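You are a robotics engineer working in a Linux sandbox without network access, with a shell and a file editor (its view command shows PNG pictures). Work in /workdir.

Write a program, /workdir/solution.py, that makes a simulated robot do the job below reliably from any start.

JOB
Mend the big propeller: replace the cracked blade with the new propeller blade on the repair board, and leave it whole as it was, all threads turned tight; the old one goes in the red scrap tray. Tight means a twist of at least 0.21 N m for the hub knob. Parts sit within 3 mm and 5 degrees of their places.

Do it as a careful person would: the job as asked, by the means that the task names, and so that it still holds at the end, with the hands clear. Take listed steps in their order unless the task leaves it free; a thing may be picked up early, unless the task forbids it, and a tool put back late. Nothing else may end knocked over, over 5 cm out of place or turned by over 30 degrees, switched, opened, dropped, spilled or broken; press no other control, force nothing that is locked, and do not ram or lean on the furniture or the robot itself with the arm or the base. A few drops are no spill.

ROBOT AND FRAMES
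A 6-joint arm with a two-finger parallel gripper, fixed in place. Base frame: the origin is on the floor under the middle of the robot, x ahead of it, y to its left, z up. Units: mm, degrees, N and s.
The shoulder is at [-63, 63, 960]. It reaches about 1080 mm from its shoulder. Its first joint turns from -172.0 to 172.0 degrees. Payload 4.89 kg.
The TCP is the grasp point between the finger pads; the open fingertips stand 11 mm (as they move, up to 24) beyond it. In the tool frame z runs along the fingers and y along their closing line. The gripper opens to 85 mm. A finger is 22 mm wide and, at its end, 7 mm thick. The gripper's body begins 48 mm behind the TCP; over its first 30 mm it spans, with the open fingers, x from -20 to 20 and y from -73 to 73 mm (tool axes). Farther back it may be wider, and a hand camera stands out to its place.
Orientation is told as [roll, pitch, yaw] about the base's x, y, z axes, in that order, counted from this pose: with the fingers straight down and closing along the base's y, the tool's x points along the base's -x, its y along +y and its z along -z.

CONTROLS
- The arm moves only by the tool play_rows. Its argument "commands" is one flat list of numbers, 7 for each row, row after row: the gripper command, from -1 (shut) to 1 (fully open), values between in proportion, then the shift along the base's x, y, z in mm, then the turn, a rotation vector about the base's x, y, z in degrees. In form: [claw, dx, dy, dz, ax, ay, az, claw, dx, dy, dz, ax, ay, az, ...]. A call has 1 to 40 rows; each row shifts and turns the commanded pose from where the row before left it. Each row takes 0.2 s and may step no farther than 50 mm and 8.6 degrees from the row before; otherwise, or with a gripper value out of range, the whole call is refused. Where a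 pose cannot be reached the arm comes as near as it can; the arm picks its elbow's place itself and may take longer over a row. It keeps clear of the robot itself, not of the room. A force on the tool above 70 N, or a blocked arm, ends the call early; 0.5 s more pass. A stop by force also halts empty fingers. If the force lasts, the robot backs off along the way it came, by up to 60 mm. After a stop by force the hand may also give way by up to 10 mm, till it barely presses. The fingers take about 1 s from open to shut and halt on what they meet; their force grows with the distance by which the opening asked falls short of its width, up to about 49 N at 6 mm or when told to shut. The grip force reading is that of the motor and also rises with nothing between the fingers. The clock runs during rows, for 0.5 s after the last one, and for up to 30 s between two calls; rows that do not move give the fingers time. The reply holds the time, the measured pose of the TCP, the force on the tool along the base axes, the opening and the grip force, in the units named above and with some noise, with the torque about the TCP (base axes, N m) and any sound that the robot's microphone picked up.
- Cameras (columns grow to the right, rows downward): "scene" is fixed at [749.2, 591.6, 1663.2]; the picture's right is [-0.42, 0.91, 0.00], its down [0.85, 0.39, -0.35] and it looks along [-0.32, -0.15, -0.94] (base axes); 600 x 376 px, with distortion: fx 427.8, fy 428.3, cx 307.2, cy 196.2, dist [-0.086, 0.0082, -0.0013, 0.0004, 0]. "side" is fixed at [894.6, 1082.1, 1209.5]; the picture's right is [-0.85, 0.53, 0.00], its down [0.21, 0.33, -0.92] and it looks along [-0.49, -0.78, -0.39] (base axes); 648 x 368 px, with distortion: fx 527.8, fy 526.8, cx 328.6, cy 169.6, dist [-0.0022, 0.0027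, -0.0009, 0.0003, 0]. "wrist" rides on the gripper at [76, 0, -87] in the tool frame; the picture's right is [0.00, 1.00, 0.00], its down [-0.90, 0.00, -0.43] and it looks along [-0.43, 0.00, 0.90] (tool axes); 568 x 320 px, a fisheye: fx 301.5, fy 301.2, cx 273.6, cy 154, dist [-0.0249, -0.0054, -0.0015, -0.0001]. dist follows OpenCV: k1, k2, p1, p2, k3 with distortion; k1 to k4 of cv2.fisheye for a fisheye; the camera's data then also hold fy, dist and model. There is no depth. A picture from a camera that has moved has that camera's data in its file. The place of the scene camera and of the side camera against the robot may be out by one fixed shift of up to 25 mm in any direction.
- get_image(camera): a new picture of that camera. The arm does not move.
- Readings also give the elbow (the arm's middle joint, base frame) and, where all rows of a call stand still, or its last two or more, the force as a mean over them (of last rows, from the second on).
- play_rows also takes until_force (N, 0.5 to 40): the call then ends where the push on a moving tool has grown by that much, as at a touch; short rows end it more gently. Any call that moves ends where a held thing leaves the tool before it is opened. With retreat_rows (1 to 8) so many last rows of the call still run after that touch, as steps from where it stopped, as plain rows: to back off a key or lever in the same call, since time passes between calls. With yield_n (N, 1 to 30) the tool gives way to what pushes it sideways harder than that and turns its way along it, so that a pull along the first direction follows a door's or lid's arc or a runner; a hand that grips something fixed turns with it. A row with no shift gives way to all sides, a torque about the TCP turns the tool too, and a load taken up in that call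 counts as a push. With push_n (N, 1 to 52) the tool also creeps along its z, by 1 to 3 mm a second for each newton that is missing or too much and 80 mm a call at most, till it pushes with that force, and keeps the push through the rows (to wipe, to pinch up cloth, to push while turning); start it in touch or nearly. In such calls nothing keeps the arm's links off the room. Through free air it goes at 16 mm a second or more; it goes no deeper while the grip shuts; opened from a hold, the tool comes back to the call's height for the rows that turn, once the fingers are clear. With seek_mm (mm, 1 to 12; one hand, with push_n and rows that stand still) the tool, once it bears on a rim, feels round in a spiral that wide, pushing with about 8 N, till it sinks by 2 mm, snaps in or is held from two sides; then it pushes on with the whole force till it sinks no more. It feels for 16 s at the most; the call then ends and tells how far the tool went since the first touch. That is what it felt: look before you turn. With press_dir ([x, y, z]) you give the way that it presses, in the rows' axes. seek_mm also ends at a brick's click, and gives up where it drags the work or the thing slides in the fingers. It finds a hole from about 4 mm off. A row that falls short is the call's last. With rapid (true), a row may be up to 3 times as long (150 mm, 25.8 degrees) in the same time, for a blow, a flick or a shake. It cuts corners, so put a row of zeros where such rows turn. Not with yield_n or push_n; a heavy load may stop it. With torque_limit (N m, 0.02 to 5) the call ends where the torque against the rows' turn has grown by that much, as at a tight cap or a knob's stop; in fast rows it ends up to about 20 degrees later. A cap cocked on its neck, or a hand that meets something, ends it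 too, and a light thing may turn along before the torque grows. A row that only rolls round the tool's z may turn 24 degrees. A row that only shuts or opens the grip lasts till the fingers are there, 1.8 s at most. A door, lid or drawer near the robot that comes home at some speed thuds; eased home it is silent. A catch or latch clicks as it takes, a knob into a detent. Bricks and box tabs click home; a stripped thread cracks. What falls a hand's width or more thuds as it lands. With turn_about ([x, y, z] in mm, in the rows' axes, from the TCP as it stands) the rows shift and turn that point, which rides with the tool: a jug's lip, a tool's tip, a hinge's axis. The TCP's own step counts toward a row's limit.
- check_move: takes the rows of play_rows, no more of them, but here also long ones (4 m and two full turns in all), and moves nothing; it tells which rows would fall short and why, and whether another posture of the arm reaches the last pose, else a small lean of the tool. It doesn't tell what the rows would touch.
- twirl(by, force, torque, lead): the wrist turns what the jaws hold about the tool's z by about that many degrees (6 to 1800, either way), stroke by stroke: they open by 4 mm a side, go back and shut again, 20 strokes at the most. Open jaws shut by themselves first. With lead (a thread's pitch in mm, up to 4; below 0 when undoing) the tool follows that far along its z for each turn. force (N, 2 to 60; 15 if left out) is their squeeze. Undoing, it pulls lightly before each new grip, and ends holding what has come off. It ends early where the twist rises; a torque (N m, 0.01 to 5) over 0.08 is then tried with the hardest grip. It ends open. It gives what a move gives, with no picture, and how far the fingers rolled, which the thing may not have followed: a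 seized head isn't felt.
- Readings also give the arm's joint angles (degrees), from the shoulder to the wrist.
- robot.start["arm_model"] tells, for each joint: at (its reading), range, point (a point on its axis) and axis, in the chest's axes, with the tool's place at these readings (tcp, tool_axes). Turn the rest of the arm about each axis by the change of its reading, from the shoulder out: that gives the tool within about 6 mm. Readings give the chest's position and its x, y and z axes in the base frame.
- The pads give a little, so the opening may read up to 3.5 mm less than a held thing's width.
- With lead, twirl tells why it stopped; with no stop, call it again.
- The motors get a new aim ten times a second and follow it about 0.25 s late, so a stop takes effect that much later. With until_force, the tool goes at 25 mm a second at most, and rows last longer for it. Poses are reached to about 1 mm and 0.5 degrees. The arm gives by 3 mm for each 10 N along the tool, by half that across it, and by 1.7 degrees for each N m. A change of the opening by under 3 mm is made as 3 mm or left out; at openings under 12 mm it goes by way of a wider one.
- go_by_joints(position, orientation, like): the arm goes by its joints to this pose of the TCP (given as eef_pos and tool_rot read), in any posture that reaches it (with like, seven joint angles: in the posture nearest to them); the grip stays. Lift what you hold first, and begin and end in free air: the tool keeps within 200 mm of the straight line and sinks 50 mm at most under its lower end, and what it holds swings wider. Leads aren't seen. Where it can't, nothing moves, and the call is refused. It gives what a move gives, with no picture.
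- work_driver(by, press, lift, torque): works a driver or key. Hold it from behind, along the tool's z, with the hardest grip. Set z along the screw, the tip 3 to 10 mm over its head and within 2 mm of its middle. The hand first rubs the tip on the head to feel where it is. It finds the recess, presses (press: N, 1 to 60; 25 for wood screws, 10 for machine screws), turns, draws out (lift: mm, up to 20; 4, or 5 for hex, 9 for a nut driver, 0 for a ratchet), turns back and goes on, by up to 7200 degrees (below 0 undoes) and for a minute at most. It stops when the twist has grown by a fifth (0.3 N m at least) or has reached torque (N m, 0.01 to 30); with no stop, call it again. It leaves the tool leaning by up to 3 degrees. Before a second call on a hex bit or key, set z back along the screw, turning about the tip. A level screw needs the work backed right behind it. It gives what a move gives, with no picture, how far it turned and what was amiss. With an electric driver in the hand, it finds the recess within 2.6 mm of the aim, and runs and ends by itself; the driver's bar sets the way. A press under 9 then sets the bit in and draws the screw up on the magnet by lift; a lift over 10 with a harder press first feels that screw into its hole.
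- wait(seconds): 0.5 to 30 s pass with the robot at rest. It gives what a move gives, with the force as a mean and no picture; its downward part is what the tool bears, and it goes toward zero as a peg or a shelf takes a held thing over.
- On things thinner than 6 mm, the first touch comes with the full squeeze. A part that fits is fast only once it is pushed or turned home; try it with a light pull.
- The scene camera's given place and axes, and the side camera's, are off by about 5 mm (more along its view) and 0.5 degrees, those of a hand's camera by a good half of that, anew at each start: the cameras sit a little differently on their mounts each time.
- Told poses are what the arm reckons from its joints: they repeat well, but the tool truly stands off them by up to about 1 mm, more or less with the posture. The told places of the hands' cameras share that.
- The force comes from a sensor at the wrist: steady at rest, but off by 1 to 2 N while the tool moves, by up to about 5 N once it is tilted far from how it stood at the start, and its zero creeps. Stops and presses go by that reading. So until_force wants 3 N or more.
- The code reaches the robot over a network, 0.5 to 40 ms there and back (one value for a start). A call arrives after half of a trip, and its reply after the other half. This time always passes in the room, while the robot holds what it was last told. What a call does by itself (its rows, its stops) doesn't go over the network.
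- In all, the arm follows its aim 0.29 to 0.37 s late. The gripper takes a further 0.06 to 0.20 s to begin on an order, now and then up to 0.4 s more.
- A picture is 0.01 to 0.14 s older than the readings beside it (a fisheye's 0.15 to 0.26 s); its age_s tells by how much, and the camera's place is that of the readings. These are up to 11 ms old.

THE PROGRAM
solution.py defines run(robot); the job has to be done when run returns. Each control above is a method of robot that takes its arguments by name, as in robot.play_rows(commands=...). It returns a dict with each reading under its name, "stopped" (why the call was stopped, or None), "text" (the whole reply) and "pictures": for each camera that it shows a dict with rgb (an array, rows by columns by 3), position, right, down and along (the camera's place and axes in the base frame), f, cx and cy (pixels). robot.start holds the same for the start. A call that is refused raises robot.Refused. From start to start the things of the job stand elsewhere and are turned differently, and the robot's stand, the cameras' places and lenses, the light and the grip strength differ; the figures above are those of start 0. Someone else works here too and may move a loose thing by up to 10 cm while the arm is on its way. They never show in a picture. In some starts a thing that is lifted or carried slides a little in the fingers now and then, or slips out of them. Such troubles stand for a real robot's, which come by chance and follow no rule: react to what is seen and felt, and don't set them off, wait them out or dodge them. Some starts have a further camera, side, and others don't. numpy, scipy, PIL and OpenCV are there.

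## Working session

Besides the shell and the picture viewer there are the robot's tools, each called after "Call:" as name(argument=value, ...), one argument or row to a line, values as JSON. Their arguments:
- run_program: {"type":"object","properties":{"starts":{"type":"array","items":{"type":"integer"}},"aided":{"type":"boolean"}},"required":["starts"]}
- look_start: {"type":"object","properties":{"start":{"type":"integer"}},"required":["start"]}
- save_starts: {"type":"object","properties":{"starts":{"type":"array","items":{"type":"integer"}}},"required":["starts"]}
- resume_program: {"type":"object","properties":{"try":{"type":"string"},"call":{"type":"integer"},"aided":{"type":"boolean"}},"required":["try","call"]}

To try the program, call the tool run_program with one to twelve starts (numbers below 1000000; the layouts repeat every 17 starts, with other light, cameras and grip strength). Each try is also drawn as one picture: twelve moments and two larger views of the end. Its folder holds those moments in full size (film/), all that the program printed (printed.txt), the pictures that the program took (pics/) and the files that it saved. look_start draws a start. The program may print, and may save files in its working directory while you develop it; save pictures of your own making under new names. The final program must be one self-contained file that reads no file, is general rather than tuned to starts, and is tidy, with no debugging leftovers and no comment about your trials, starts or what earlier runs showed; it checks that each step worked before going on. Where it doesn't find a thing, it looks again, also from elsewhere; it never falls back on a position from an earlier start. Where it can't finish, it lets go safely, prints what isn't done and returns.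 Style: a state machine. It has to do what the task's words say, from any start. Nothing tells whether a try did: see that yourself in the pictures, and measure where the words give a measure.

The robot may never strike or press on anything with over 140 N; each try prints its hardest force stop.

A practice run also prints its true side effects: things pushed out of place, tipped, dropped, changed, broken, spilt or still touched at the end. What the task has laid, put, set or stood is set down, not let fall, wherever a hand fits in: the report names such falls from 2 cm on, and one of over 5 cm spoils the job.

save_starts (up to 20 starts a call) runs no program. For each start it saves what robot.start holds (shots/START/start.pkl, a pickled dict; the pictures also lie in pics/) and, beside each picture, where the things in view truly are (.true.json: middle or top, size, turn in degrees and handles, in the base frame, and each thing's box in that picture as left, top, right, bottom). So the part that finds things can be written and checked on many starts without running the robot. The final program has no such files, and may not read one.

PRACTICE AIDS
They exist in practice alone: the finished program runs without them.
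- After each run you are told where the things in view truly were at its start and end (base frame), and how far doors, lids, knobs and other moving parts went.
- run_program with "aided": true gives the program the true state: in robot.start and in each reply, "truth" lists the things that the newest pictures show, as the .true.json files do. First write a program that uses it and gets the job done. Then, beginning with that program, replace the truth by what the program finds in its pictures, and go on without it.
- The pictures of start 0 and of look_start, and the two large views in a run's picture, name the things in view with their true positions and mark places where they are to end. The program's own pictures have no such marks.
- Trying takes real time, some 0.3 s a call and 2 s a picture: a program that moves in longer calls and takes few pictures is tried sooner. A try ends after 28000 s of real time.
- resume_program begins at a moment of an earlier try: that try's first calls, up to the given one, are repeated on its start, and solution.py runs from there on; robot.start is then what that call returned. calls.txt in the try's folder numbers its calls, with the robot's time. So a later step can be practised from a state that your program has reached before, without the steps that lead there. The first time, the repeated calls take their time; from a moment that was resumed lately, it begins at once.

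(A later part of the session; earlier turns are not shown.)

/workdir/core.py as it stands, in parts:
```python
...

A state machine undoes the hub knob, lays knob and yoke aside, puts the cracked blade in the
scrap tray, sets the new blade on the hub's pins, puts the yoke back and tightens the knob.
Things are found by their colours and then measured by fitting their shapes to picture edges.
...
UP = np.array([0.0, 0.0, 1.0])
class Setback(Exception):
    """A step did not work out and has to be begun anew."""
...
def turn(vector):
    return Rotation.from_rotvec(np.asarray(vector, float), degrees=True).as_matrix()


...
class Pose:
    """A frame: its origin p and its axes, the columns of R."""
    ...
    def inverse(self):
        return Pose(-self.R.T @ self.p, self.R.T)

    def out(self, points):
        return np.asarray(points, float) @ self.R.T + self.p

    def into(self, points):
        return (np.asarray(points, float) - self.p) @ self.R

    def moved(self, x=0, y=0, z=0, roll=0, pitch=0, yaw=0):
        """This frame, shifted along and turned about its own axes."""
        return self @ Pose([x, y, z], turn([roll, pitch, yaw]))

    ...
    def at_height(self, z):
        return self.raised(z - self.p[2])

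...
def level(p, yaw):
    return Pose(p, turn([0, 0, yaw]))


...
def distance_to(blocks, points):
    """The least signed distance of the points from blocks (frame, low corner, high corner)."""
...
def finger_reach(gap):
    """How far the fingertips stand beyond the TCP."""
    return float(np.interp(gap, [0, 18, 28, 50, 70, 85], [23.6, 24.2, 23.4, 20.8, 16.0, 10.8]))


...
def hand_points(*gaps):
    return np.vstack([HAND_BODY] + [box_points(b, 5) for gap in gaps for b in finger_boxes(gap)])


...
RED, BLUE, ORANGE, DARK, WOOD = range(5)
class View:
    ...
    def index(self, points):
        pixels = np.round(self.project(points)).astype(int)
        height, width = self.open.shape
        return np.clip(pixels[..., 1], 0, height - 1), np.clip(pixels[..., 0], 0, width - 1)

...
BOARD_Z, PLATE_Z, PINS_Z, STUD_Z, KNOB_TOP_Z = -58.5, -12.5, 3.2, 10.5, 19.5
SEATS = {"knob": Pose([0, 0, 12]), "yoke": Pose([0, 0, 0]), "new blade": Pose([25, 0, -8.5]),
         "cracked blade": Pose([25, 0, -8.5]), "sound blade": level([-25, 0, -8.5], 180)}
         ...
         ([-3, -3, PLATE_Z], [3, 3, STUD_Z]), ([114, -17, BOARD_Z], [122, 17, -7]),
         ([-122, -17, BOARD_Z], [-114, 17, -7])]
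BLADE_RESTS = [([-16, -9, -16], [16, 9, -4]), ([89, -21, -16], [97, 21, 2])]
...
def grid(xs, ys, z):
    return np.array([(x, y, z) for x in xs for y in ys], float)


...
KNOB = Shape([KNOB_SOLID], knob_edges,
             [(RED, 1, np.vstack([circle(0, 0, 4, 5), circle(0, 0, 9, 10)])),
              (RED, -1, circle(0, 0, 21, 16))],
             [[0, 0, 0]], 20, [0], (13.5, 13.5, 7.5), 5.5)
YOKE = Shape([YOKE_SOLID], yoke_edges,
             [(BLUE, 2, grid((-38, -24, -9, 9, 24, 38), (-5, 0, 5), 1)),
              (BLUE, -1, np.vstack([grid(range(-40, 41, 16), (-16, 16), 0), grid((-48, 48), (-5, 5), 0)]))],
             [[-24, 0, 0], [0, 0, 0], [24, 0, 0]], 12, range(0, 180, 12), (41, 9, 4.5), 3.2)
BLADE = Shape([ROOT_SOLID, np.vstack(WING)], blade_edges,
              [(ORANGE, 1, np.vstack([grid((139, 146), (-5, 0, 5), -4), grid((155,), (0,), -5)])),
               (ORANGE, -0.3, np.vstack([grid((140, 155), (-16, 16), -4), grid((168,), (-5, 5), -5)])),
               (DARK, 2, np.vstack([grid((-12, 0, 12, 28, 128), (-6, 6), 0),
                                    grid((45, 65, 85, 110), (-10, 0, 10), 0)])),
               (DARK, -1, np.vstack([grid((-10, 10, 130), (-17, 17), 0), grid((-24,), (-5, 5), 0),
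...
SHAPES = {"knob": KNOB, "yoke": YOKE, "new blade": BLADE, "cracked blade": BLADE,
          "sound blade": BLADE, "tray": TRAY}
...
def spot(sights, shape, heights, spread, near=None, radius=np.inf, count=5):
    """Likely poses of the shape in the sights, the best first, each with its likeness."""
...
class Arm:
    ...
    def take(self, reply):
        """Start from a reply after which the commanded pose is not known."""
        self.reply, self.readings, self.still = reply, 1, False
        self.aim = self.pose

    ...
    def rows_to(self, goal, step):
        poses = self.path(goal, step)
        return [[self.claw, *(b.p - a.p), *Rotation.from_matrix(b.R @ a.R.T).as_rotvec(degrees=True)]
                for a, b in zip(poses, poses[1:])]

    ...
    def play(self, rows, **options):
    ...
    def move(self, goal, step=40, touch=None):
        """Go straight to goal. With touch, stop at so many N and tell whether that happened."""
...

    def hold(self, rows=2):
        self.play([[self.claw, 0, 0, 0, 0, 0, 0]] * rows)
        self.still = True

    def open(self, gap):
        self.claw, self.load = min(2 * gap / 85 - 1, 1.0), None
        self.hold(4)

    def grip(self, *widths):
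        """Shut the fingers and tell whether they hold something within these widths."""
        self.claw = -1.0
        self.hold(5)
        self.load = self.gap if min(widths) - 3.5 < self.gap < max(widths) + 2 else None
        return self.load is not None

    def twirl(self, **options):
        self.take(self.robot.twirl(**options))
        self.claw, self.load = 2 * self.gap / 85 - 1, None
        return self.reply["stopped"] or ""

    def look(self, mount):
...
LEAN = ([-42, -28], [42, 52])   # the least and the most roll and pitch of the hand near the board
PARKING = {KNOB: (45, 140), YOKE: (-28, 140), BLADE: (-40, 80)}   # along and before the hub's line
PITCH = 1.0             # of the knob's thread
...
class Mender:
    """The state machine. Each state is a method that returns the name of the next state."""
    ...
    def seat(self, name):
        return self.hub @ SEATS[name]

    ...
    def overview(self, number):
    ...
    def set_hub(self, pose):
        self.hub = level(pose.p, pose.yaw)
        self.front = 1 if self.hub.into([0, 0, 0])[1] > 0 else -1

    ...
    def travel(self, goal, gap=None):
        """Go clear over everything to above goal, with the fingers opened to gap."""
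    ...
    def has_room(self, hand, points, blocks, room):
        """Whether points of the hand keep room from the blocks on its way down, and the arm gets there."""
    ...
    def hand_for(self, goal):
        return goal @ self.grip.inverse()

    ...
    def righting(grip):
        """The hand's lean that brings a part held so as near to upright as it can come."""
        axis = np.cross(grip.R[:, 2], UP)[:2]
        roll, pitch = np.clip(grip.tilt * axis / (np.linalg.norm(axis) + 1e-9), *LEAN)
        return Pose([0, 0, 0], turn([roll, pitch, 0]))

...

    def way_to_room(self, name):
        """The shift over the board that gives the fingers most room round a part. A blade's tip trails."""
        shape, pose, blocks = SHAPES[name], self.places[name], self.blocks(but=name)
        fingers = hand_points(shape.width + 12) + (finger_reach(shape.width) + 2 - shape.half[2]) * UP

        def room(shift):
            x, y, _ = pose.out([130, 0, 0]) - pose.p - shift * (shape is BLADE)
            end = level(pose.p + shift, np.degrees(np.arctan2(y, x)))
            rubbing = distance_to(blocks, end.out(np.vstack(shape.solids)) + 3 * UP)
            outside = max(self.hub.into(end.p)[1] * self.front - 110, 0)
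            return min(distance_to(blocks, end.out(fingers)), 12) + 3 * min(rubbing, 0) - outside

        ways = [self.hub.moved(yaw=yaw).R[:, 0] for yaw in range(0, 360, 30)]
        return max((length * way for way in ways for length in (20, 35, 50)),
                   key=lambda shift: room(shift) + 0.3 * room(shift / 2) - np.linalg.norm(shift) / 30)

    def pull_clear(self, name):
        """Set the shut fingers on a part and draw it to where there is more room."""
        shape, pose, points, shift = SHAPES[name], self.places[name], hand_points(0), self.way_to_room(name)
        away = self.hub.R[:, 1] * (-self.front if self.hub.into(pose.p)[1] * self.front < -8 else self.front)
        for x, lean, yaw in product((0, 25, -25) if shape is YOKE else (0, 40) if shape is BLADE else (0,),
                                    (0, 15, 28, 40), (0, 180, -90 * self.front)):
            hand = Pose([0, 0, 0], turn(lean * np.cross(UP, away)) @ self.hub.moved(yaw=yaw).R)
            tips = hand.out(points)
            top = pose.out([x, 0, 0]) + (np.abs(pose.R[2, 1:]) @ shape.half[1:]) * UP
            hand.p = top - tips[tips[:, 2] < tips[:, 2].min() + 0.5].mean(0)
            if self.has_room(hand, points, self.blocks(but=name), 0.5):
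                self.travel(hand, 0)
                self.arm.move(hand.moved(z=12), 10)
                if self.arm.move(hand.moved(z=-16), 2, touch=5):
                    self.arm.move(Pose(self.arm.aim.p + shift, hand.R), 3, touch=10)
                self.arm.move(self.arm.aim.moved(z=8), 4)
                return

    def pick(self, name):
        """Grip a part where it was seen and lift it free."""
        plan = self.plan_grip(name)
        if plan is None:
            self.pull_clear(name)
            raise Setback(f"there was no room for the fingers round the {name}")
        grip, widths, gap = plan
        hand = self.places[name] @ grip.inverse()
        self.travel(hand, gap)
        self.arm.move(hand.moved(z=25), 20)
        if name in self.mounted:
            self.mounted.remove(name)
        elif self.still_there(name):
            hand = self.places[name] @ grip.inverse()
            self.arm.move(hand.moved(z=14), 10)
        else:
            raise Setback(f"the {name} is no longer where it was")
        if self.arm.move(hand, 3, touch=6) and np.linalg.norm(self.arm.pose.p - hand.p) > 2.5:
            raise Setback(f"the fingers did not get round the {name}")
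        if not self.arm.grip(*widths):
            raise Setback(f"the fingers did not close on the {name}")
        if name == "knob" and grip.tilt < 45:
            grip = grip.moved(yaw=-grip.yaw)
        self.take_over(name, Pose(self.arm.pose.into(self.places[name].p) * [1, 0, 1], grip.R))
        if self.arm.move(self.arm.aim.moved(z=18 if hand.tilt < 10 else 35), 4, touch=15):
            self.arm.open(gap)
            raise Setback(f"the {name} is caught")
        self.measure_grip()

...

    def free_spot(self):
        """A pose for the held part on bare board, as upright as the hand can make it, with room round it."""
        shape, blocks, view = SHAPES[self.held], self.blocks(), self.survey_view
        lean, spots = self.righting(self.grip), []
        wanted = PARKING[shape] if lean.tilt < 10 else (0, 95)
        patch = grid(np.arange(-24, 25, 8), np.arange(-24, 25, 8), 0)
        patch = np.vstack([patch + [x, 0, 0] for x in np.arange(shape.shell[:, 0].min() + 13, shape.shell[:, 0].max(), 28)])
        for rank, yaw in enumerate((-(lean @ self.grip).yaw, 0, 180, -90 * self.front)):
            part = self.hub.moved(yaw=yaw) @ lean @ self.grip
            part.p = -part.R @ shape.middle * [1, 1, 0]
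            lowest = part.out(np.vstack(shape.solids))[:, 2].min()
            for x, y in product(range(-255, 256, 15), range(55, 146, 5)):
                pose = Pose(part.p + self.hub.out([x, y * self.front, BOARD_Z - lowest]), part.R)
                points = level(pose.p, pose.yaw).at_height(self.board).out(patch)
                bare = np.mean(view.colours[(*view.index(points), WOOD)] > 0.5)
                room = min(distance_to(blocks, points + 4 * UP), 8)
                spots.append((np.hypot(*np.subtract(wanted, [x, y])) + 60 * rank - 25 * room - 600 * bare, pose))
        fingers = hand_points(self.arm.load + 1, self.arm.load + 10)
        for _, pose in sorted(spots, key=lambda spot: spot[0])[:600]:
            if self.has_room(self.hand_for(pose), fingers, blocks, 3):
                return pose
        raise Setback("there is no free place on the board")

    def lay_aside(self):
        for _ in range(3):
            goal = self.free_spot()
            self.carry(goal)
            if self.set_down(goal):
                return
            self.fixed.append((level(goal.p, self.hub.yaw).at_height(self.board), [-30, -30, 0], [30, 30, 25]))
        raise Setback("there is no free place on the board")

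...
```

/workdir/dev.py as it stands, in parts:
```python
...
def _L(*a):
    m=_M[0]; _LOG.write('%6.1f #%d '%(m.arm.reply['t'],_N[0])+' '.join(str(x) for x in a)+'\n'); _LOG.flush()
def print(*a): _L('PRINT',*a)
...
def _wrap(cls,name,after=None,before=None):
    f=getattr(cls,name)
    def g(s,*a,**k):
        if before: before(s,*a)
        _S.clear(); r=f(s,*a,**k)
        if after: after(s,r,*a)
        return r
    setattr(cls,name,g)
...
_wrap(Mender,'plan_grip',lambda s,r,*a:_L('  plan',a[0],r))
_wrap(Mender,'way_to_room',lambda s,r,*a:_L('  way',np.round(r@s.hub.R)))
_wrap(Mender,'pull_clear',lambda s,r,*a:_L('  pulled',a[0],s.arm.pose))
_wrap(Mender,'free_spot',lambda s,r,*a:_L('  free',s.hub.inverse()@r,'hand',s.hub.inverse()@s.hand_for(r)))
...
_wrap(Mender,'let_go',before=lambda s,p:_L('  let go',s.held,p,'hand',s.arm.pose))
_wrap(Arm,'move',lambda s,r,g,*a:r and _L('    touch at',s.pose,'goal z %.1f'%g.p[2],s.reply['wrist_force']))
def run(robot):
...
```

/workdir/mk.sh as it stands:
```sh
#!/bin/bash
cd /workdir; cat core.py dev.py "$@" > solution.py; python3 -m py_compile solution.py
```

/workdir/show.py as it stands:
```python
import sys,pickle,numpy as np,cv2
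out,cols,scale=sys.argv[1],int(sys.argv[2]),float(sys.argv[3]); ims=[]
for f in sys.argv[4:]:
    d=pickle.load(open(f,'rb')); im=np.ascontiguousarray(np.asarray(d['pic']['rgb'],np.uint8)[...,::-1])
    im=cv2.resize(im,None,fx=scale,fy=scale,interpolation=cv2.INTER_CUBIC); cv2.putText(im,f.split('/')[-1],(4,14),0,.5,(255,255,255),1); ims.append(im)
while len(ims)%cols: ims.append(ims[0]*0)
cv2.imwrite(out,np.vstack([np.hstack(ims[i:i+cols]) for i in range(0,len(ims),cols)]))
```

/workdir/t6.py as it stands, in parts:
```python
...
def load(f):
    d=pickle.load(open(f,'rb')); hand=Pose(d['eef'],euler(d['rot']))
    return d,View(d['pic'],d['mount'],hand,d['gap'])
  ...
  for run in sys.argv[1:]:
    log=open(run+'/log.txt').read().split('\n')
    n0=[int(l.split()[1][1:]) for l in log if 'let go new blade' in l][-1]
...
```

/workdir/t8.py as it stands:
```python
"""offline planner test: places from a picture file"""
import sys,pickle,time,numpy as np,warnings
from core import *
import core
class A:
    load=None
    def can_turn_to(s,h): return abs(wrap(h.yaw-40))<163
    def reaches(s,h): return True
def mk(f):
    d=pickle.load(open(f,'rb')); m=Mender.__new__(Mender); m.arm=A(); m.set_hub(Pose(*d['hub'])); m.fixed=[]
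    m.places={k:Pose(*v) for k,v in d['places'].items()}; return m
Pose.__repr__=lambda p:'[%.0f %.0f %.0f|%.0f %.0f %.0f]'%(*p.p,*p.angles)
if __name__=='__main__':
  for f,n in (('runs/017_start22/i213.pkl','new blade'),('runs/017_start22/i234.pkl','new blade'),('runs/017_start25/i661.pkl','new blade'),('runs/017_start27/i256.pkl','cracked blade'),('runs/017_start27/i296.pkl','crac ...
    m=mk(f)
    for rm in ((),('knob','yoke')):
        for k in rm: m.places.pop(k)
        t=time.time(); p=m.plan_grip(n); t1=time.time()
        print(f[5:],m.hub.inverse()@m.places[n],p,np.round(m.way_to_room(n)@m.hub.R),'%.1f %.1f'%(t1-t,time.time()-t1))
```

View /workdir/v/a.png

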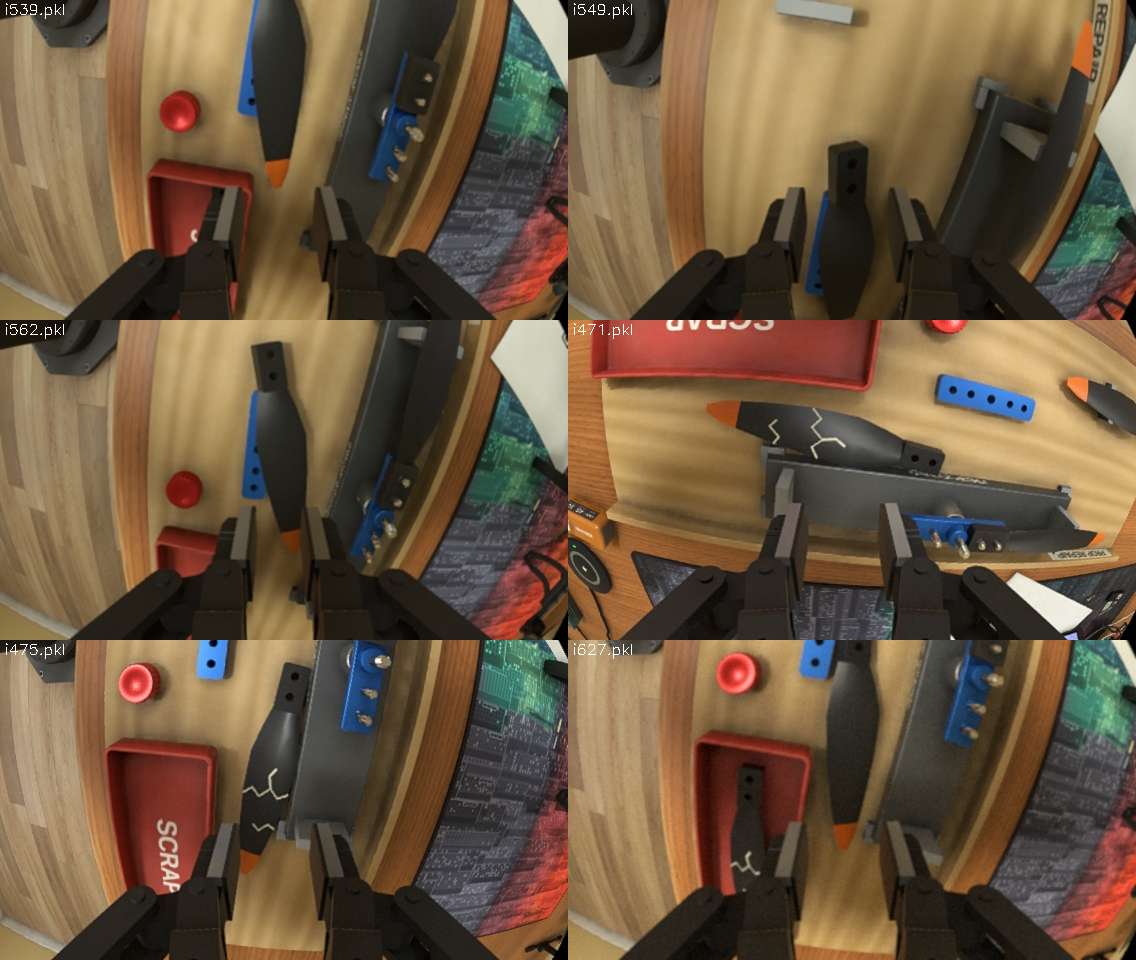

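```bash
cd /workdir && python3 - <<'E'
s=open('core.py').read()
def rep(a,b,n=1):
    global s
    assert s.count(a)==n,(s.count(a),a)
    s=s.replace(a,b)
a=s.index('    def free_spot(self):'); b=s.index('    def lay_aside(')
s=s[:a]+'''    def free_spot(self):
        """A pose for the held part on bare board, as upright as the hand can make it, with room round it."""
        shape, blocks, view = SHAPES[self.held], self.blocks(), self.survey_view
        lean, spots = self.righting(self.grip), []
        wanted = PARKING[shape] if lean.tilt < 10 else (-10, 90)
        low, high = shape.shell.min(0), shape.shell.max(0)
        footprint = grid(np.linspace(low[0], high[0], 12), np.linspace(low[1], high[1], 4), 0)
        patch = np.vstack([footprint, grid((-12, 0, 12), (-28, 28), 0)])
        for rank, yaw in enumerate((-(lean @ self.grip).yaw, 0, 180, -90 * self.front)):
            part = self.hub.moved(yaw=yaw) @ lean @ self.grip
            part.p = -part.R @ shape.middle * [1, 1, 0]
            lowest = part.out(np.vstack(shape.solids))[:, 2].min()
            for x, y in product(range(-250, 251, 10), range(60, 141, 10)):
                pose = Pose(part.p + self.hub.out([x, y * self.front, BOARD_Z - lowest]), part.R)
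                ground = level(pose.p, pose.yaw).at_height(self.board)
                bare = np.mean(view.colours[(*view.index(ground.out(patch)), WOOD)] > 0.5)
                room = min(distance_to(blocks, ground.out(footprint + 8 * UP)), 11)
                spots.append((np.hypot(*np.subtract(wanted, [x, y])) + 60 * rank - 25 * room - 600 * bare, pose))
        fingers = hand_points(self.arm.load + 1, self.arm.load + 10)
        for _, pose in sorted(spots, key=lambda spot: spot[0])[:600]:
            if self.has_room(self.hand_for(pose), fingers, blocks, 3):
                return pose
        raise Setback("there is no free place on the board")

'''+s[b:]
rep('''KNOB: (45, 140), YOKE: (-28, 140)''','''KNOB: (40, 140), YOKE: (-30, 140)''')
rep('''                if self.arm.move(hand.moved(z=-16), 2, touch=5):
                    self.arm.move(Pose(self.arm.aim.p + shift, hand.R), 3, touch=10)
''','''                if self.arm.move(hand.moved(z=-16), 2, touch=5):
                    self.arm.drag(shift)
''')
rep('''    def hold(self, rows=2):
        self.play([[self.claw, 0, 0, 0, 0, 0, 0]] * rows)
        self.still = True
''','''    def drag(self, shift):
        """Slide the fingertips by shift while they keep pressing down lightly."""
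        rows = [[self.claw, 0, 0, 0, 0, 0, 0]] * 4 + self.rows_to(Pose(self.aim.p + shift, self.aim.R), 3)
        self.play(rows, push_n=5, press_dir=[0, 0, -1])
        self.take(self.reply)

    def hold(self, rows=2, **options):
        self.play([[self.claw, 0, 0, 0, 0, 0, 0]] * rows, **options)
        self.still = True
''')
rep('''        """Shut the fingers and tell whether they hold something within these widths."""
        self.claw = -1.0
        self.hold(5)
''','''        """Shut the fingers and tell whether they hold something within these widths.

        A thing that may turn between the jaws has two widths, and the hand gives way to it.
        """
        self.claw = -1.0
        if np.ptp(widths):
            self.hold(6, yield_n=8)
            self.take(self.reply)
        else:
            self.hold(5)
''')
open('core.py','w').write(s)
E
cat > mkres.py <<'E'
"""mkres.py run:call:state ... -> res.py, a harness that restores the program's knowledge for resume_program"""
import sys,glob,pickle,numpy as np
T={}
for a in sys.argv[1:]:
    run,call,state=a.split(':'); run=glob.glob('runs/'+run)[0]; call=int(call)
    fs=sorted(glob.glob(run+'/i*.pkl'),key=lambda f:int(f.split('/i')[-1][:-4])); ds=[(int(f.split('/i')[-1][:-4]),f) for f in fs]
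    d=pickle.load(open([f for n,f in ds if n>call][0],'rb')); pl={}; rests=None
    for n,f in ds:
        if n>call+3: break
        p=pickle.load(open(f,'rb'))['places']; pl.update(p)
        if rests is None and 'new blade' in p: rests=p['new blade']
    pl.update(d['places']); L=lambda x:[np.round(y,5).tolist() for y in x]
    t=[float(l.split()[1]) for l in open(run+'/calls.txt') if int(l.split()[0])==call][0]
    T[t]=dict(state=state,hub=L(d['hub']),mount=np.round(d['mount'],3).tolist(),places={k:L(v) for k,v in pl.items()},rests=L(rests))
open('res.py','w').write('''

_T=%r
def _resume(m):
    t=_T[min(_T,key=lambda t:abs(t-m.robot.start['t']))]
    m.set_hub(Pose(*t['hub'])); m.mount=np.array(t['mount']); m.places={k:Pose(*v) for k,v in t['places'].items()}
    m.mounted={k for k,p in m.places.items() if k in SEATS and np.linalg.norm(p.p-m.seat(k).p)<.7}
    m.fixed=[(Pose(*t['rests']),*b) for b in BLADE_RESTS]
    m.arm.claw=2*m.arm.gap/85-1; m.survey_view=m.overview(0)
    return t['state']
Mender.survey=_resume
'''%T)
E
cat > stop.py <<'E'

TRIES=6
def _stop(s): _L('REACHED'); return 'done'
_fb=Mender.fit_blade
Mender.fit_blade=lambda s:_fb(s) if _T[min(_T,key=lambda t:abs(t-s.robot.start['t']))]['state']=='fit_blade' else _stop(s)
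Mender.fit_yoke=_stop
E
python3 mkres.py 018_start33:463:scrap_blade 018_start34:487:scrap_blade 018_start30:531:fit_blade 018_start28:619:fit_blade && ./mk.sh res.py stop.py
cat > t9.py <<'E'
from t8 import *
from t6 import load
import glob
for run in ('018_start28','018_start30','018_start32','017_start25'):
    log=open('runs/'+run+'/log.txt').read().split('\n'); n=[int(l.split()[1][1:]) for l in log if 'inspect tray' in l][0]
    fs=[f for f in sorted(glob.glob('runs/'+run+'/i*.pkl'),key=lambda f:int(f.split('/i')[-1][:-4]))]
    k=fs.index('runs/%s/i%03d.pkl'%(run,n)); m=mk(fs[k+5]); m.survey_view=load(fs[k-1])[1]
    m.fixed=[(m.places['new blade'],*b) for b in BLADE_RESTS]
    for name in ('knob','yoke','cracked blade'):
        sh=SHAPES[name]; m.take_over=None; m.held=name; m.places.pop(name); m.grip=Pose([0,0,sh.depth-finger_reach(sh.width)]); m.arm.load=sh.width-1
        t=time.time(); p=m.free_spot(); m.places[name]=p; print(run,name,m.hub.inverse()@p,'%.1f'%(time.time()-t))
E
python3 t9.py
```

```text
018_start28 knob [40 -140 -51|0 0 0] 0.8
018_start28 yoke [-30 -140 -54|0 0 0] 0.8
018_start28 cracked blade [-112 -70 -52|0 0 0] 0.7
018_start30 knob [40 -140 -51|0 0 0] 0.7
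018_start30 yoke [-30 -140 -54|0 0 0] 0.7
018_start30 cracked blade [-112 -70 -52|0 0 0] 0.7Traceback (most recent call last):
  File "/workdir/t9.py", line 10, in <module>
    sh=SHAPES[name]; m.take_over=None; m.held=name; m.places.pop(name); m.grip=Pose([0,0,sh.depth-finger_reach(sh.width)]); m.arm.load=sh.width-1
                                                    ~~~~~~~~~~~~^^^^^^
KeyError: 'knob'
```

Call:
resume_program(
  try="018_start33",
  call=463,
  aided=true,
)

```text
start 33: the program ran to its end; ended at 866 s after 132 calls; force stops 0; side effects: dr cracked was dropped, not set down; picture: runs/019_start33/film.png
truly, at the start (base frame, mm): propeller blade middle [599.0, 567.0, 812.0], turned 135.0 degrees; propeller blade middle [461.0, 536.0, 778.0], turned -45.0 degrees; hub yoke middle [668.0, 499.0, 820.0], turned -45.0 degrees; hub knob middle [668.0, 499.0, 832.0], turned -45.0 degrees; cracked blade middle [737.0, 430.0, 812.0], turned -45.0 degrees; scrap top [711.0, 286.0, 766.0], turned -45.0 degrees; red scrap tray middle [711.0, 286.0, 775.0], turned -45.0 degrees; repair board middle [626.0, 456.0, 767.0], turned -45.0 degrees
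truly, at the end (base frame, mm): propeller blade middle [600.0, 568.0, 812.0], turned 134.0 degrees; propeller blade middle [461.0, 535.0, 778.0], turned -46.0 degrees; hub yoke middle [594.0, 446.0, 766.0], turned -45.0 degrees; hub knob middle [591.0, 378.0, 769.0], turned 135.0 degrees; cracked blade middle [706.0, 398.0, 768.0], turned -51.0 degrees; scrap top [711.0, 286.0, 766.0], turned -45.0 degrees; repair board middle [626.0, 456.0, 767.0], turned -45.0 degrees; propeller stand middle [668.0, 499.0, 797.0], turned -45.0 degrees; red scrap tray middle [711.0, 286.0, 775.0], turned -45.0 degrees; lock nut middle [751.0, 672.0, 877.0], turned -45.0 degrees; aisle side small motor middle [751.0, 672.0, 857.0], turned to 0.0 degrees (shut 0.0, open 360.0); aisle side propeller middle [736.0, 679.0, 870.0], turned -45.0 degrees; lock nut middle [948.0, 620.0, 877.0], turned -45.0 degrees; outer propeller middle [948.0, 604.0, 870.0], turned -45.0 degrees; outer small motor middle [948.0, 620.0, 857.0], turned to -0.0 degrees (shut 0.0, open 360.0); flight pack middle [984.0, 303.0, 768.0], turned -52.0 degrees
truly, parts that move: aisle side small motor turns from 0 (shut) to 360 (open) degrees: 0 at the start, 0 to 0 on the way, 0 at the end; outer small motor turns from 0 (shut) to 360 (open) degrees: -0 at the start, -0 to -0 on the way, -0 at the end; battery strap turns from 0 (shut) to 150 (open) degrees: -0 at the start, -0 to -0 on the way, -0 at the end; receiver power button slides from 0 (shut) to 1 (open) mm: -0 at the start, -0 to -0 on the way, -0 at the end; receiver search button slides from 0 (shut) to 1 (open) mm: -0 at the start, -0 to -0 on the way, -0 at the end; receiver band button slides from 0 (shut) to 1 (open) mm: -0 at the start, -0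 to -0 on the way, -0 at the end; receiver record button slides from 0 (shut) to 1 (open) mm: -0 at the start, -0 to -0 on the way, -0 at the end; receiver channel button slides from 0 (shut) to 1 (open) mm: -0 at the start, -0 to -0 on the way, -0 at the end
```

Call:
resume_program(
  try="018_start30",
  call=531,
  aided=true,
)

```text
start 30: the program ran to its end; ended at 875 s after 88 calls; force stops 0; side effects: none; picture: runs/020_start30/film.png
truly, at the start (base frame, mm): propeller blade middle [599.0, 567.0, 812.0], turned 135.0 degrees; propeller blade middle [461.0, 536.0, 778.0], turned -45.0 degrees; hub yoke middle [668.0, 499.0, 820.0], turned -45.0 degrees; hub knob middle [668.0, 499.0, 832.0], turned -45.0 degrees; cracked blade middle [737.0, 430.0, 812.0], turned -45.0 degrees; scrap top [711.0, 286.0, 766.0], turned -45.0 degrees
truly, at the end (base frame, mm): propeller blade middle [600.0, 568.0, 812.0], turned 134.0 degrees; propeller blade middle [737.0, 430.0, 812.0], turned -45.0 degrees; hub yoke middle [593.0, 446.0, 766.0], turned -45.0 degrees; hub knob middle [590.0, 378.0, 769.0], turned 135.0 degrees; cracked blade middle [712.0, 310.0, 768.0], turned -45.0 degrees; scrap top [711.0, 286.0, 766.0], turned -45.0 degrees; propeller stand middle [668.0, 499.0, 797.0], turned -45.0 degrees; repair board middle [626.0, 456.0, 767.0], turned -45.0 degrees; red scrap tray middle [711.0, 286.0, 775.0], turned -45.0 degrees; aisle side small motor middle [751.0, 672.0, 857.0], turned to 0.0 degrees (shut 0.0, open 360.0); aisle side propeller middle [736.0, 679.0, 870.0], turned -45.0 degrees; lock nut middle [948.0, 620.0, 877.0], turned -45.0 degrees; outer propeller middle [948.0, 604.0, 870.0], turned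 -45.0 degrees; outer small motor middle [948.0, 620.0, 857.0], turned to -0.0 degrees (shut 0.0, open 360.0); flight pack middle [984.0, 303.0, 768.0], turned -52.0 degrees; battery strap middle [878.0, 760.0, 901.0], turned to -0.0 degrees (shut 0.0, open 150.0)
truly, parts that move: aisle side small motor turns from 0 (shut) to 360 (open) degrees: 0 at the start, 0 to 0 on the way, 0 at the end; outer small motor turns from 0 (shut) to 360 (open) degrees: -0 at the start, -0 to -0 on the way, -0 at the end; battery strap turns from 0 (shut) to 150 (open) degrees: -0 at the start, -0 to -0 on the way, -0 at the end; phone stand turns from 0 (shut) to 44 (open) degrees: 44 at the start, 44 to 44 on the way, 44 at the end; aisle side heavy motor turns from 0 (shut) to 360 (open) degrees: 0 at the start, 0 to 0 on the way, 0 at the end; receiver channel button slides from 0 (shut) to 1 (open) mm: -0 at the start, -0 to -0 on the way, -0 at the end; receiver record button slides from 0 (shut) to 1 (open) mm: -0 at the start, -0 to -0 on the way, -0 at the end; receiver band button slides from 0 (shut) to 1 (open) mm: -0 at the start, -0 to -0 on the way, -0 at the end
```

```bash
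cd /workdir; cat > lg.sh <<'E'
#!/bin/bash
# lg.sh run [from call] [lines]
awk -v n="#${2:-0} " 'index($0,n){f=1} f' runs/$1/log.txt | grep -v "hub True\|== \|spot\|inspect tray\|marks" | sed 's/np.float64//g; s/there was no room for the fingers round the/noroom/' | cut -c8-150 | head -${3:-20}
E
chmod +x lg.sh; ./lg.sh 019_start33 0 9; echo; ./lg.sh 020_start30 0 16; ls runs/019_start33 | head -5; python3 - <<'E'
import json
E
```

```text
calls.txt
film
film.png
i005.pkl
i009.pkl
```

```bash
cd /workdir && sed -i 's/index(\$0,n){f=1} f/n=="#0 "||index($0,n){f=1} f/' lg.sh; ./lg.sh 019_start33 0 9; echo; ./lg.sh 020_start30 0 16
```

```text
#17   inspect cracked blade True 0.73 0.72 [661.1 454.9 767.9|-0.0 -0.0 -51.2] err [ 0.6  0.4 -0.1] yaw -51 tilt 0
#17   plan cracked blade None
#17   way [ 18. -30.   0.]
#22     touch at [661.9 456.4 800.6|14.9 -0.2 -45.2] goal z 781.2 [-0.1, 1.9, 1.6]
#24   pulled cracked blade [650.6 421.2 799.1|14.9 -0.3 -45.2]
#24 PRINT scrap_blade: noroom cracked blade
#38   inspect cracked blade True 0.74 0.73 [661.3 454.9 767.7|-0.0 -0.0 -51.3] err [ 0.7  0.4 -0.3] yaw -51 tilt 0
#38   plan cracked blade None
#38   way [ 18. -30.   0.]

#13   inspect new blade False 0.08 0.08 None [411.0 586.0 776.8|0.0 0.0 -46.2]
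#25   inspect new blade True 0.76 0.4 [552.8 487.3 774.4|-30.3 2.5 -33.9] err [-0.1 -1.2 -0.7] yaw -34 tilt 29
#30   plan new blade ([0.0 0.0 -21.4|-30.3 0.0 0.0], ((18.0), (19.576487189098692)), 36)
#35   there new blade True [0.67] [552.8 487.4 774.4|-30.3 2.4 -34.0] err [-0.2 -1.1 -0.7] yaw -34 tilt 29
#39   grip new blade [] [0.3 0.0 -21.2|-30.3 0.0 0.0] err [ 0.7 -1.8 17.3] yaw -34 tilt 29
#40   free [-282.2 -70.0 -51.5|-0.0 0.0 -0.0] hand [-282.5 -80.7 -33.2|30.3 -0.0 -0.0]
#42   grip new blade [] [0.3 0.0 -21.2|-30.3 0.0 0.0] err [-129.3   29.4   -0.9] yaw 134 tilt 0
#43     touch at [412.0 641.4 790.0|30.2 0.0 -45.3] goal z 771.0 [0.5, -0.5, 0.5]
#44   let go new blade [419.8 648.5 776.1|-0.1 0.0 -45.3] hand [412.0 641.2 794.4|30.2 0.0 -45.3]
#54   inspect new blade True 0.84 0.84 [419.1 648.7 767.1|-0.0 -0.0 -45.0] err [ 0.4 -0.6 -0.9] yaw -45 tilt 0
#59   plan new blade ([0.0 0.0 -21.5|0.0 0.0 0.0], ((18.0), (18.0)), 34)
#64   there new blade True [0.75] [418.8 648.5 767.1|-0.0 -0.0 -45.0] err [ 0.1 -0.7 -0.9] yaw -45 tilt 0
#70   grip new blade [0.86] [-0.1 -0.1 -21.5|0.0 0.4 -0.0] err [ 0.8 -1.1 -2.6] yaw -45 tilt 0
#76   grip new blade [0.85] [-0.4 -0.1 -21.6|-0.0 0.6 -0.0] err [-0.3 -1.4 -2.8] yaw -45 tilt 1
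#78     touch at [686.2 480.1 832.4|0.2 -0.3 -45.1] goal z 828.3 [0.7, -0.3, 0.5]
#78   let go new blade [686.0 480.0 811.9|0.0 -0.0 -45.3] hand [686.2 480.1 832.4|0.2 -0.3 -45.1]
```

```bash
cd /workdir && python3 - <<'E'
s=open('core.py').read()
def rep(a,b,n=1):
    global s
    assert s.count(a)==n,(s.count(a),a)
    s=s.replace(a,b)
rep('''        for x, lean, yaw in product((0, 25, -25) if shape is YOKE else (0, 40) if shape is BLADE else (0,),
                                    (0, 15, 28, 40), (0, 180, -90 * self.front)):
''','''        for lean, x, aside, yaw in product((0, 15, 28, 40), {YOKE: (0, 25, -25), BLADE: (0, 40), KNOB: (0,)}[shape],
                                           (0, 5, 9), (-90 * self.front, 0, 180)):
''')
rep('''            top = pose.out([x, 0, 0]) + (np''','''            top = pose.out([x, 0, 0]) + aside * away + (np''')
rep('''self.has_room(hand, points, self.blocks(but=name), 0.5):
                self.travel(hand, 0)''','''self.has_room(hand, points, self.blocks(but=name), 2):
                self.travel(hand, 0)''')
open('core.py','w').write(s)
s=open('dev.py').read()
s=s.replace("_wrap(Arm,'move'","_wrap(Arm,'drag',lambda s,r,*a:_L('    dragged',s.pose,s.reply['wrist_force'],s.reply['stopped']))\n_wrap(Arm,'move'")
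open('dev.py','w').write(s)
E
sed -i 's/^TRIES=6/TRIES=4/' stop.py; ./mk.sh res.py stop.py
```

```text
(no output)
```

Call:
resume_program(
  try="018_start33",
  call=463,
  aided=true,
)

```text
start 33: the program ran to its end; ended at 824 s after 90 calls; force stops 0; side effects: dr cracked was dropped, not set down; picture: runs/021_start33/film.png
truly, at the start (base frame, mm): propeller blade middle [599.0, 567.0, 812.0], turned 135.0 degrees; propeller blade middle [461.0, 536.0, 778.0], turned -45.0 degrees; hub yoke middle [668.0, 499.0, 820.0], turned -45.0 degrees; hub knob middle [668.0, 499.0, 832.0], turned -45.0 degrees; cracked blade middle [737.0, 430.0, 812.0], turned -45.0 degrees; scrap top [711.0, 286.0, 766.0], turned -45.0 degrees; red scrap tray middle [711.0, 286.0, 775.0], turned -45.0 degrees; repair board middle [626.0, 456.0, 767.0], turned -45.0 degrees
truly, at the end (base frame, mm): propeller blade middle [600.0, 568.0, 812.0], turned 134.0 degrees; propeller blade middle [461.0, 535.0, 778.0], turned -46.0 degrees; hub yoke middle [594.0, 446.0, 766.0], turned -45.0 degrees; hub knob middle [591.0, 378.0, 769.0], turned 135.0 degrees; cracked blade middle [706.0, 398.0, 768.0], turned -51.0 degrees; scrap top [711.0, 286.0, 766.0], turned -45.0 degrees; repair board middle [626.0, 456.0, 767.0], turned -45.0 degrees; propeller stand middle [668.0, 499.0, 797.0], turned -45.0 degrees; red scrap tray middle [711.0, 286.0, 775.0], turned -45.0 degrees; lock nut middle [751.0, 672.0, 877.0], turned -45.0 degrees; aisle side small motor middle [751.0, 672.0, 857.0], turned to 0.0 degrees (shut 0.0, open 360.0); aisle side propeller middle [736.0, 679.0, 870.0], turned -45.0 degrees; outer propeller middle [948.0, 604.0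, 870.0], turned -45.0 degrees; outer small motor middle [948.0, 620.0, 857.0], turned to -0.0 degrees (shut 0.0, open 360.0); flight pack middle [984.0, 303.0, 768.0], turned -52.0 degrees; phone middle [711.0, 816.0, 828.0], turned -48.0 degrees
truly, parts that move: aisle side small motor turns from 0 (shut) to 360 (open) degrees: 0 at the start, 0 to 0 on the way, 0 at the end; outer small motor turns from 0 (shut) to 360 (open) degrees: -0 at the start, -0 to -0 on the way, -0 at the end; battery strap turns from 0 (shut) to 150 (open) degrees: -0 at the start, -0 to -0 on the way, -0 at the end
```

```bash
cd /workdir; ./lg.sh 021_start33 0 18
```

```text
#17   inspect cracked blade True 0.74 0.71 [661.3 454.8 767.6|-0.0 -0.0 -51.1] err [ 0.8  0.4 -0.4] yaw -51 tilt 0
#17   plan cracked blade None
#17   way [ 18. -30.   0.]
#22     touch at [658.4 451.5 795.9|-0.2 -0.1 45.0] goal z 779.2 [-0.2, 1.1, 1.1]
#23     dragged [649.5 417.9 789.3|-0.2 -0.2 45.0] [-0.1, 1.3, 0.6] None
#24   pulled cracked blade [649.0 418.0 796.8|-0.2 -0.1 45.0]
#24 PRINT scrap_blade: noroom cracked blade
#38   inspect cracked blade True 0.76 0.75 [661.2 454.8 767.8|-0.0 -0.0 -51.2] err [ 0.6  0.3 -0.2] yaw -51 tilt 0
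#38   plan cracked blade None
#38   way [ 18. -30.   0.]
#43     touch at [656.5 451.7 795.8|0.1 0.0 44.8] goal z 779.4 [-0.1, 1.2, 1.2]
#44     dragged [647.0 418.1 788.8|0.1 0.0 44.8] [-0.7, 1.4, 0.5] None
#45   pulled cracked blade [646.7 418.0 796.3|0.1 0.0 44.8]
#45 PRINT scrap_blade: noroom cracked blade
#59   inspect cracked blade True 0.78 0.77 [661.1 454.7 768.3|0.0 -0.0 -51.1] err [0.6 0.3 0.3] yaw -51 tilt 0
#59   plan cracked blade None
#59   way [ 18. -30.   0.]
#64     touch at [658.2 451.7 795.8|-0.1 0.0 45.2] goal z 779.9 [-0.4, 1.1, 1.4]
```

```bash
cd /workdir && python3 - <<'E'
s=open('core.py').read()
def rep(a,b,n=1):
    global s
    assert s.count(a)==n,(s.count(a),a)
    s=s.replace(a,b)
a=s.index('    def way_to_room(self, name):'); b=s.index('    def pick(')
s=s[:a]+'''    def pushes(self, name):
        """Ways to push a part (direction, length), first those that give the fingers most room round it."""
        shape, pose, blocks = SHAPES[name], self.places[name], self.blocks(but=name)
        start = level(pose.p, self.hub.yaw if shape is KNOB else pose.yaw)
        fingers = hand_points(shape.width + 10) + (finger_reach(shape.width) + 2 - shape.half[2]) * UP
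        ways = []
        for x, y in ((1, 0), (0, 1), (0, -1), (-1, 0))[:3 if shape is BLADE else 4]:
            for length in range(15, 136, 10):
                end = start.moved(x * length, y * length, yaw=-0.5 * y * length * (shape is BLADE))
                body = end.out(np.vstack(shape.solids)) + 3 * UP
                u, v, _ = self.hub.into(end.p)
                if distance_to(blocks, body) < -6 or abs(u) > 270 or v * self.front > 140:
                    break
                room = min(distance_to(blocks, end.out(fingers)), 8)
                ways.append((length / 25 - room, start.R @ [x, y, 0], length))
        return [way[1:] for way in sorted(ways, key=lambda way: way[0])]

    def push_clear(self, name):
        """With the shut fingers behind it, push a part to where there is more room."""
        pose, points, blocks = self.places[name], hand_points(0), self.blocks(but=name)
        block = pose.out(SHAPES[name].solids[0]) - pose.p
        away = self.hub.R[:, 1] * np.sign(self.hub.into(pose.p)[1])
        for (way, length), lean, aside, yaw in product(self.pushes(name), (0, 20), (0, 5, -5, 9, -9), range(0, 360, 90)):
            facing = level(pose.p, np.degrees(np.arctan2(way[1], way[0])))
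            hand = Pose([0, 0, 0], turn(lean * np.cross(UP, away)) @ facing.moved(yaw=yaw + 90).R)
            tips = hand.out(points)
            tips = tips[tips[:, 2] < tips[:, 2].min() + 8]
            hand.p = facing.out([(block @ way).min() - (tips @ way).max() - 3, aside - (tips @ facing.R[:, 1]).mean(),
                                 max(block[:, 2].min(), self.board - pose.p[2]) - tips[:, 2].min() + 2])
            if (all(distance_to(blocks, hand.out(points) + step * way) > 1.5 for step in range(0, length + 10, 10))
                    and self.has_room(hand, points, blocks, 1.5)):
                self.travel(hand, 0)
                self.arm.move(hand.moved(z=20), 10)
                if not self.arm.move(hand, 3, touch=5):
                    self.arm.move(Pose(hand.p + (length + 3) * way, hand.R), 4, touch=6)
                    self.places[name] = Pose(pose.p + (self.arm.aim.p - hand.p) - 3 * way, pose.R)
                    self.arm.move(Pose(self.arm.aim.p - 3 * way, hand.R))
                return

'''+s[b:]
rep('self.pull_clear(name)','self.push_clear(name)')
a=s.index('    def drag(self, shift):'); b=s.index('    def hold(')
s=s[:a]+s[b:]
open('core.py','w').write(s)
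s=open('dev.py').read()
s=s.replace("_wrap(Arm,'drag',lambda s,r,*a:_L('    dragged',s.pose,s.reply['wrist_force'],s.reply['stopped']))\n","")
s=s.replace("_wrap(Mender,'way_to_room',lambda s,r,*a:_L('  way',np.round(r@s.hub.R)))","_wrap(Mender,'pushes',lambda s,r,*a:_L('  ways',[(np.round(w@s.hub.R,1)[:2].tolist(),l) for w,l in r[:3]]))")
s=s.replace("_wrap(Mender,'pull_clear',lambda s,r,*a:_L('  pulled',a[0],s.arm.pose))","_wrap(Mender,'push_clear',lambda s,r,*a:_L('  pushed',a[0],s.hub.inverse()@s.arm.pose))")
open('dev.py','w').write(s)
E
./mk.sh res.py stop.py
```

```text
(no output)
```

Call:
resume_program(
  try="018_start33",
  call=463,
  aided=true,
)

```text
start 33: the program ran to its end; ended at 815 s after 90 calls; force stops 0; side effects: none; picture: runs/022_start33/film.png
truly, at the start (base frame, mm): propeller blade middle [599.0, 567.0, 812.0], turned 135.0 degrees; propeller blade middle [461.0, 536.0, 778.0], turned -45.0 degrees; hub yoke middle [668.0, 499.0, 820.0], turned -45.0 degrees; hub knob middle [668.0, 499.0, 832.0], turned -45.0 degrees; cracked blade middle [737.0, 430.0, 812.0], turned -45.0 degrees; scrap top [711.0, 286.0, 766.0], turned -45.0 degrees; red scrap tray middle [711.0, 286.0, 775.0], turned -45.0 degrees; repair board middle [626.0, 456.0, 767.0], turned -45.0 degrees
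truly, at the end (base frame, mm): propeller blade middle [600.0, 568.0, 812.0], turned 134.0 degrees; propeller blade middle [461.0, 535.0, 778.0], turned -46.0 degrees; hub yoke middle [594.0, 446.0, 766.0], turned -45.0 degrees; hub knob middle [591.0, 378.0, 769.0], turned 135.0 degrees; cracked blade middle [760.0, 340.0, 768.0], turned -50.0 degrees; scrap top [711.0, 286.0, 766.0], turned -45.0 degrees; propeller stand middle [668.0, 499.0, 797.0], turned -45.0 degrees; repair board middle [626.0, 456.0, 767.0], turned -45.0 degrees; red scrap tray middle [711.0, 286.0, 775.0], turned -45.0 degrees; lock nut middle [751.0, 672.0, 877.0], turned -45.0 degrees; aisle side small motor middle [751.0, 672.0, 857.0], turned to 0.0 degrees (shut 0.0, open 360.0); aisle side propeller middle [736.0, 679.0, 870.0], turned -45.0 degrees; outer small motor middle [948.0, 620.0, 857.0], turned to -0.0 degrees (shut 0.0, open 360.0); outer propeller middle [948.0, 604.0, 870.0], turned -45.0 degrees; flight pack middle [984.0, 303.0, 768.0], turned -52.0 degrees; cream flight battery middle [830.0, 773.0, 881.0], turned -45.0 degrees
truly, parts that move: aisle side small motor turns from 0 (shut) to 360 (open) degrees: 0 at the start, 0 to 0 on the way, 0 at the end; outer small motor turns from 0 (shut) to 360 (open) degrees: -0 at the start, -0 to -0 on the way, -0 at the end; battery strap turns from 0 (shut) to 150 (open) degrees: -0 at the start, -0 to -0 on the way, -0 at the end
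```

```bash
cd /workdir; ./lg.sh 022_start33 0 22
```

```text
#17   inspect cracked blade True 0.73 0.71 [661.3 454.8 767.7|0.0 0.0 -51.1] err [ 0.7  0.3 -0.3] yaw -51 tilt 0
#17   plan cracked blade None
#17   ways [([0.1, 1.0], 125), ([0.1, 1.0], 135), ([-0.1, -1.0], 15)]
#23     touch at [644.4 461.7 790.1|-0.1 -0.2 38.9] goal z 789.3 [-0.4, 1.4, 0.3]
#24   pushed cracked blade [5.6 -42.8 -30.6|-0.1 -0.2 84.0]
#24 PRINT scrap_blade: noroom cracked blade
#38   inspect cracked blade True 0.78 0.77 [670.2 443.9 767.6|-0.0 -0.0 -51.2] err [ 0.6 -0.6 -0.4] yaw -51 tilt 0
#38   plan cracked blade None
#38   ways [([0.1, 1.0], 125), ([0.1, 1.0], 135), ([-0.1, -1.0], 25)]
#44     touch at [658.5 450.0 790.1|-0.2 0.0 38.7] goal z 789.2 [-0.6, 1.3, 0.7]
#45   pushed cracked blade [23.5 -40.9 -31.0|-0.1 0.0 83.8]
#45 PRINT scrap_blade: noroom cracked blade
#59   inspect cracked blade True 0.8 0.8 [683.5 428.4 767.9|-0.0 -0.0 -50.6] err [ 0.5  0.3 -0.1] yaw -51 tilt 0
#59   plan cracked blade None
#59   ways [([0.1, 1.0], 125), ([0.1, 1.0], 135), ([-0.1, -1.0], 15)]
#65     touch at [673.8 432.3 790.0|-0.3 -0.1 39.6] goal z 789.5 [-0.5, 0.8, 0.4]
#66   pushed cracked blade [46.8 -42.9 -31.5|-0.3 -0.1 84.7]
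#66 PRINT scrap_blade: noroom cracked blade
#80   inspect cracked blade True 0.8 0.8 [700.4 409.8 768.1|0.0 -0.0 -50.1] err [-0.1  0.2  0.1] yaw -50 tilt 0
#80   plan cracked blade None
#80   ways [([0.1, 1.0], 135), ([0.1, 1.0], 125), ([1.0, -0.1], 65)]
#86     touch at [687.2 417.5 790.1|0.0 -0.2 39.7] goal z 789.7 [-0.5, 1.2, 0.5]
```

```bash
cd /workdir && python3 show.py v/a.png 2 1 runs/022_start33/i034.pkl runs/022_start33/i038.pkl runs/022_start33/i076.pkl runs/022_start33/i080.pkl; sed -n '20,25p' runs/022_start33/calls.txt | cut -c1-200
```

```text
20 17.3 s play_rows
21 17.3 s get_image
22 17.3 s check_move
23 20.6 s play_rows
24 21.6 s play_rows
25 21.6 s get_image
```

View /workdir/v/a.png

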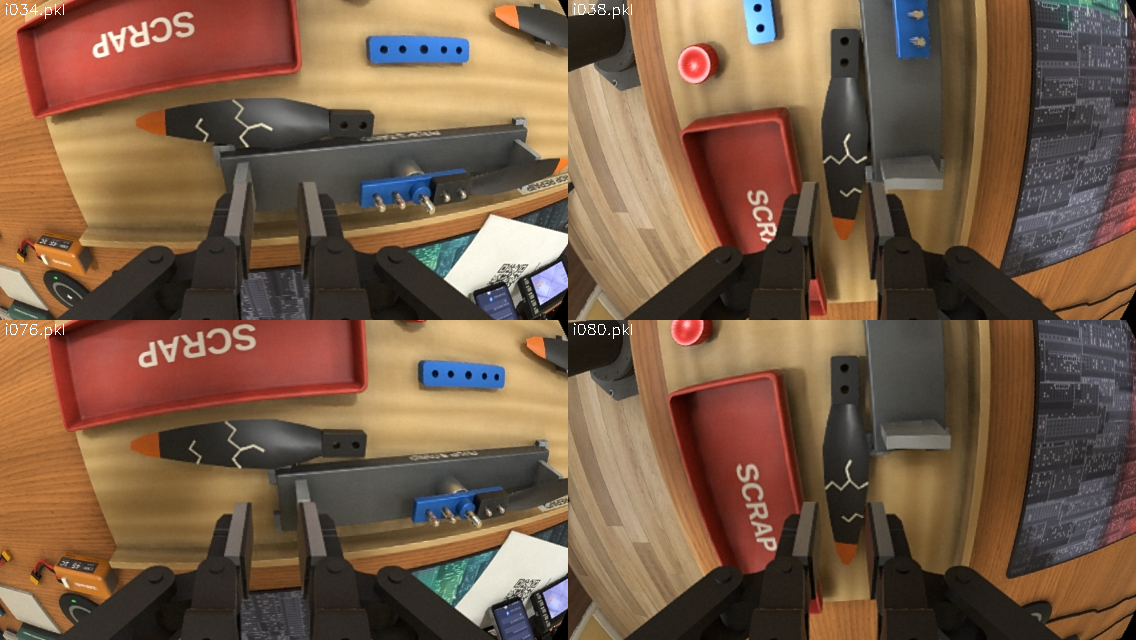

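```bash
cd /workdir && python3 - <<'E'
s=open('core.py').read()
def rep(a,b,n=1):
    global s
    assert s.count(a)==n,(s.count(a),a)
    s=s.replace(a,b)
rep('''        ways = []
        for x, y in ((1, 0), (0, 1), (0, -1), (-1, 0))[:3 if shape is BLADE else 4]:
            for length in range(15, 136, 10):
                end = start.moved(x * length, y * length, yaw=-0.5 * y * length * (shape is BLADE))
                body = end.out(np.vstack(shape.solids)) + 3 * UP
                u, v, _ = self.hub.into(end.p)
                if distance_to(blocks, body) < -6 or abs(u) > 270 or v * self.front > 140:
                    break
''','''        spine = grid(np.linspace(shape.shell[:, 0].min(), shape.shell[:, 0].max(), 12), [0], 1)
        least, ways = min(distance_to(blocks, start.out(spine)), 4) - 1, []
        for x, y in ((1, 0), (0, 1), (0, -1), (-1, 0))[:3 if shape is BLADE else 4]:
            for length in range(10, 136, 5):
                end = start.moved(x * length, y * length, yaw=-0.5 * y * length * (shape is BLADE))
                u, v, _ = self.hub.into(end.p)
                if distance_to(blocks, end.out(spine)) < least or abs(u) > 270 or v * self.front > 140:
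                    break
''')
rep('''hand.R), 4, touch=6)''','''hand.R), 4, touch=9)''')
rep('''         ([-122, -17, BOARD_Z], [-114, 17, -7])]''','''         ([-122, -17, BOARD_Z], [-114, 17, -7]), ([126, -30, BOARD_Z], [140, 30, -45]),
         ([-140, -30, BOARD_Z], [-126, 30, -45])]''')
open('core.py','w').write(s)
E
sed -i 's/^TRIES=4/TRIES=9/' stop.py; ./mk.sh res.py stop.py
```

```text
(no output)
```

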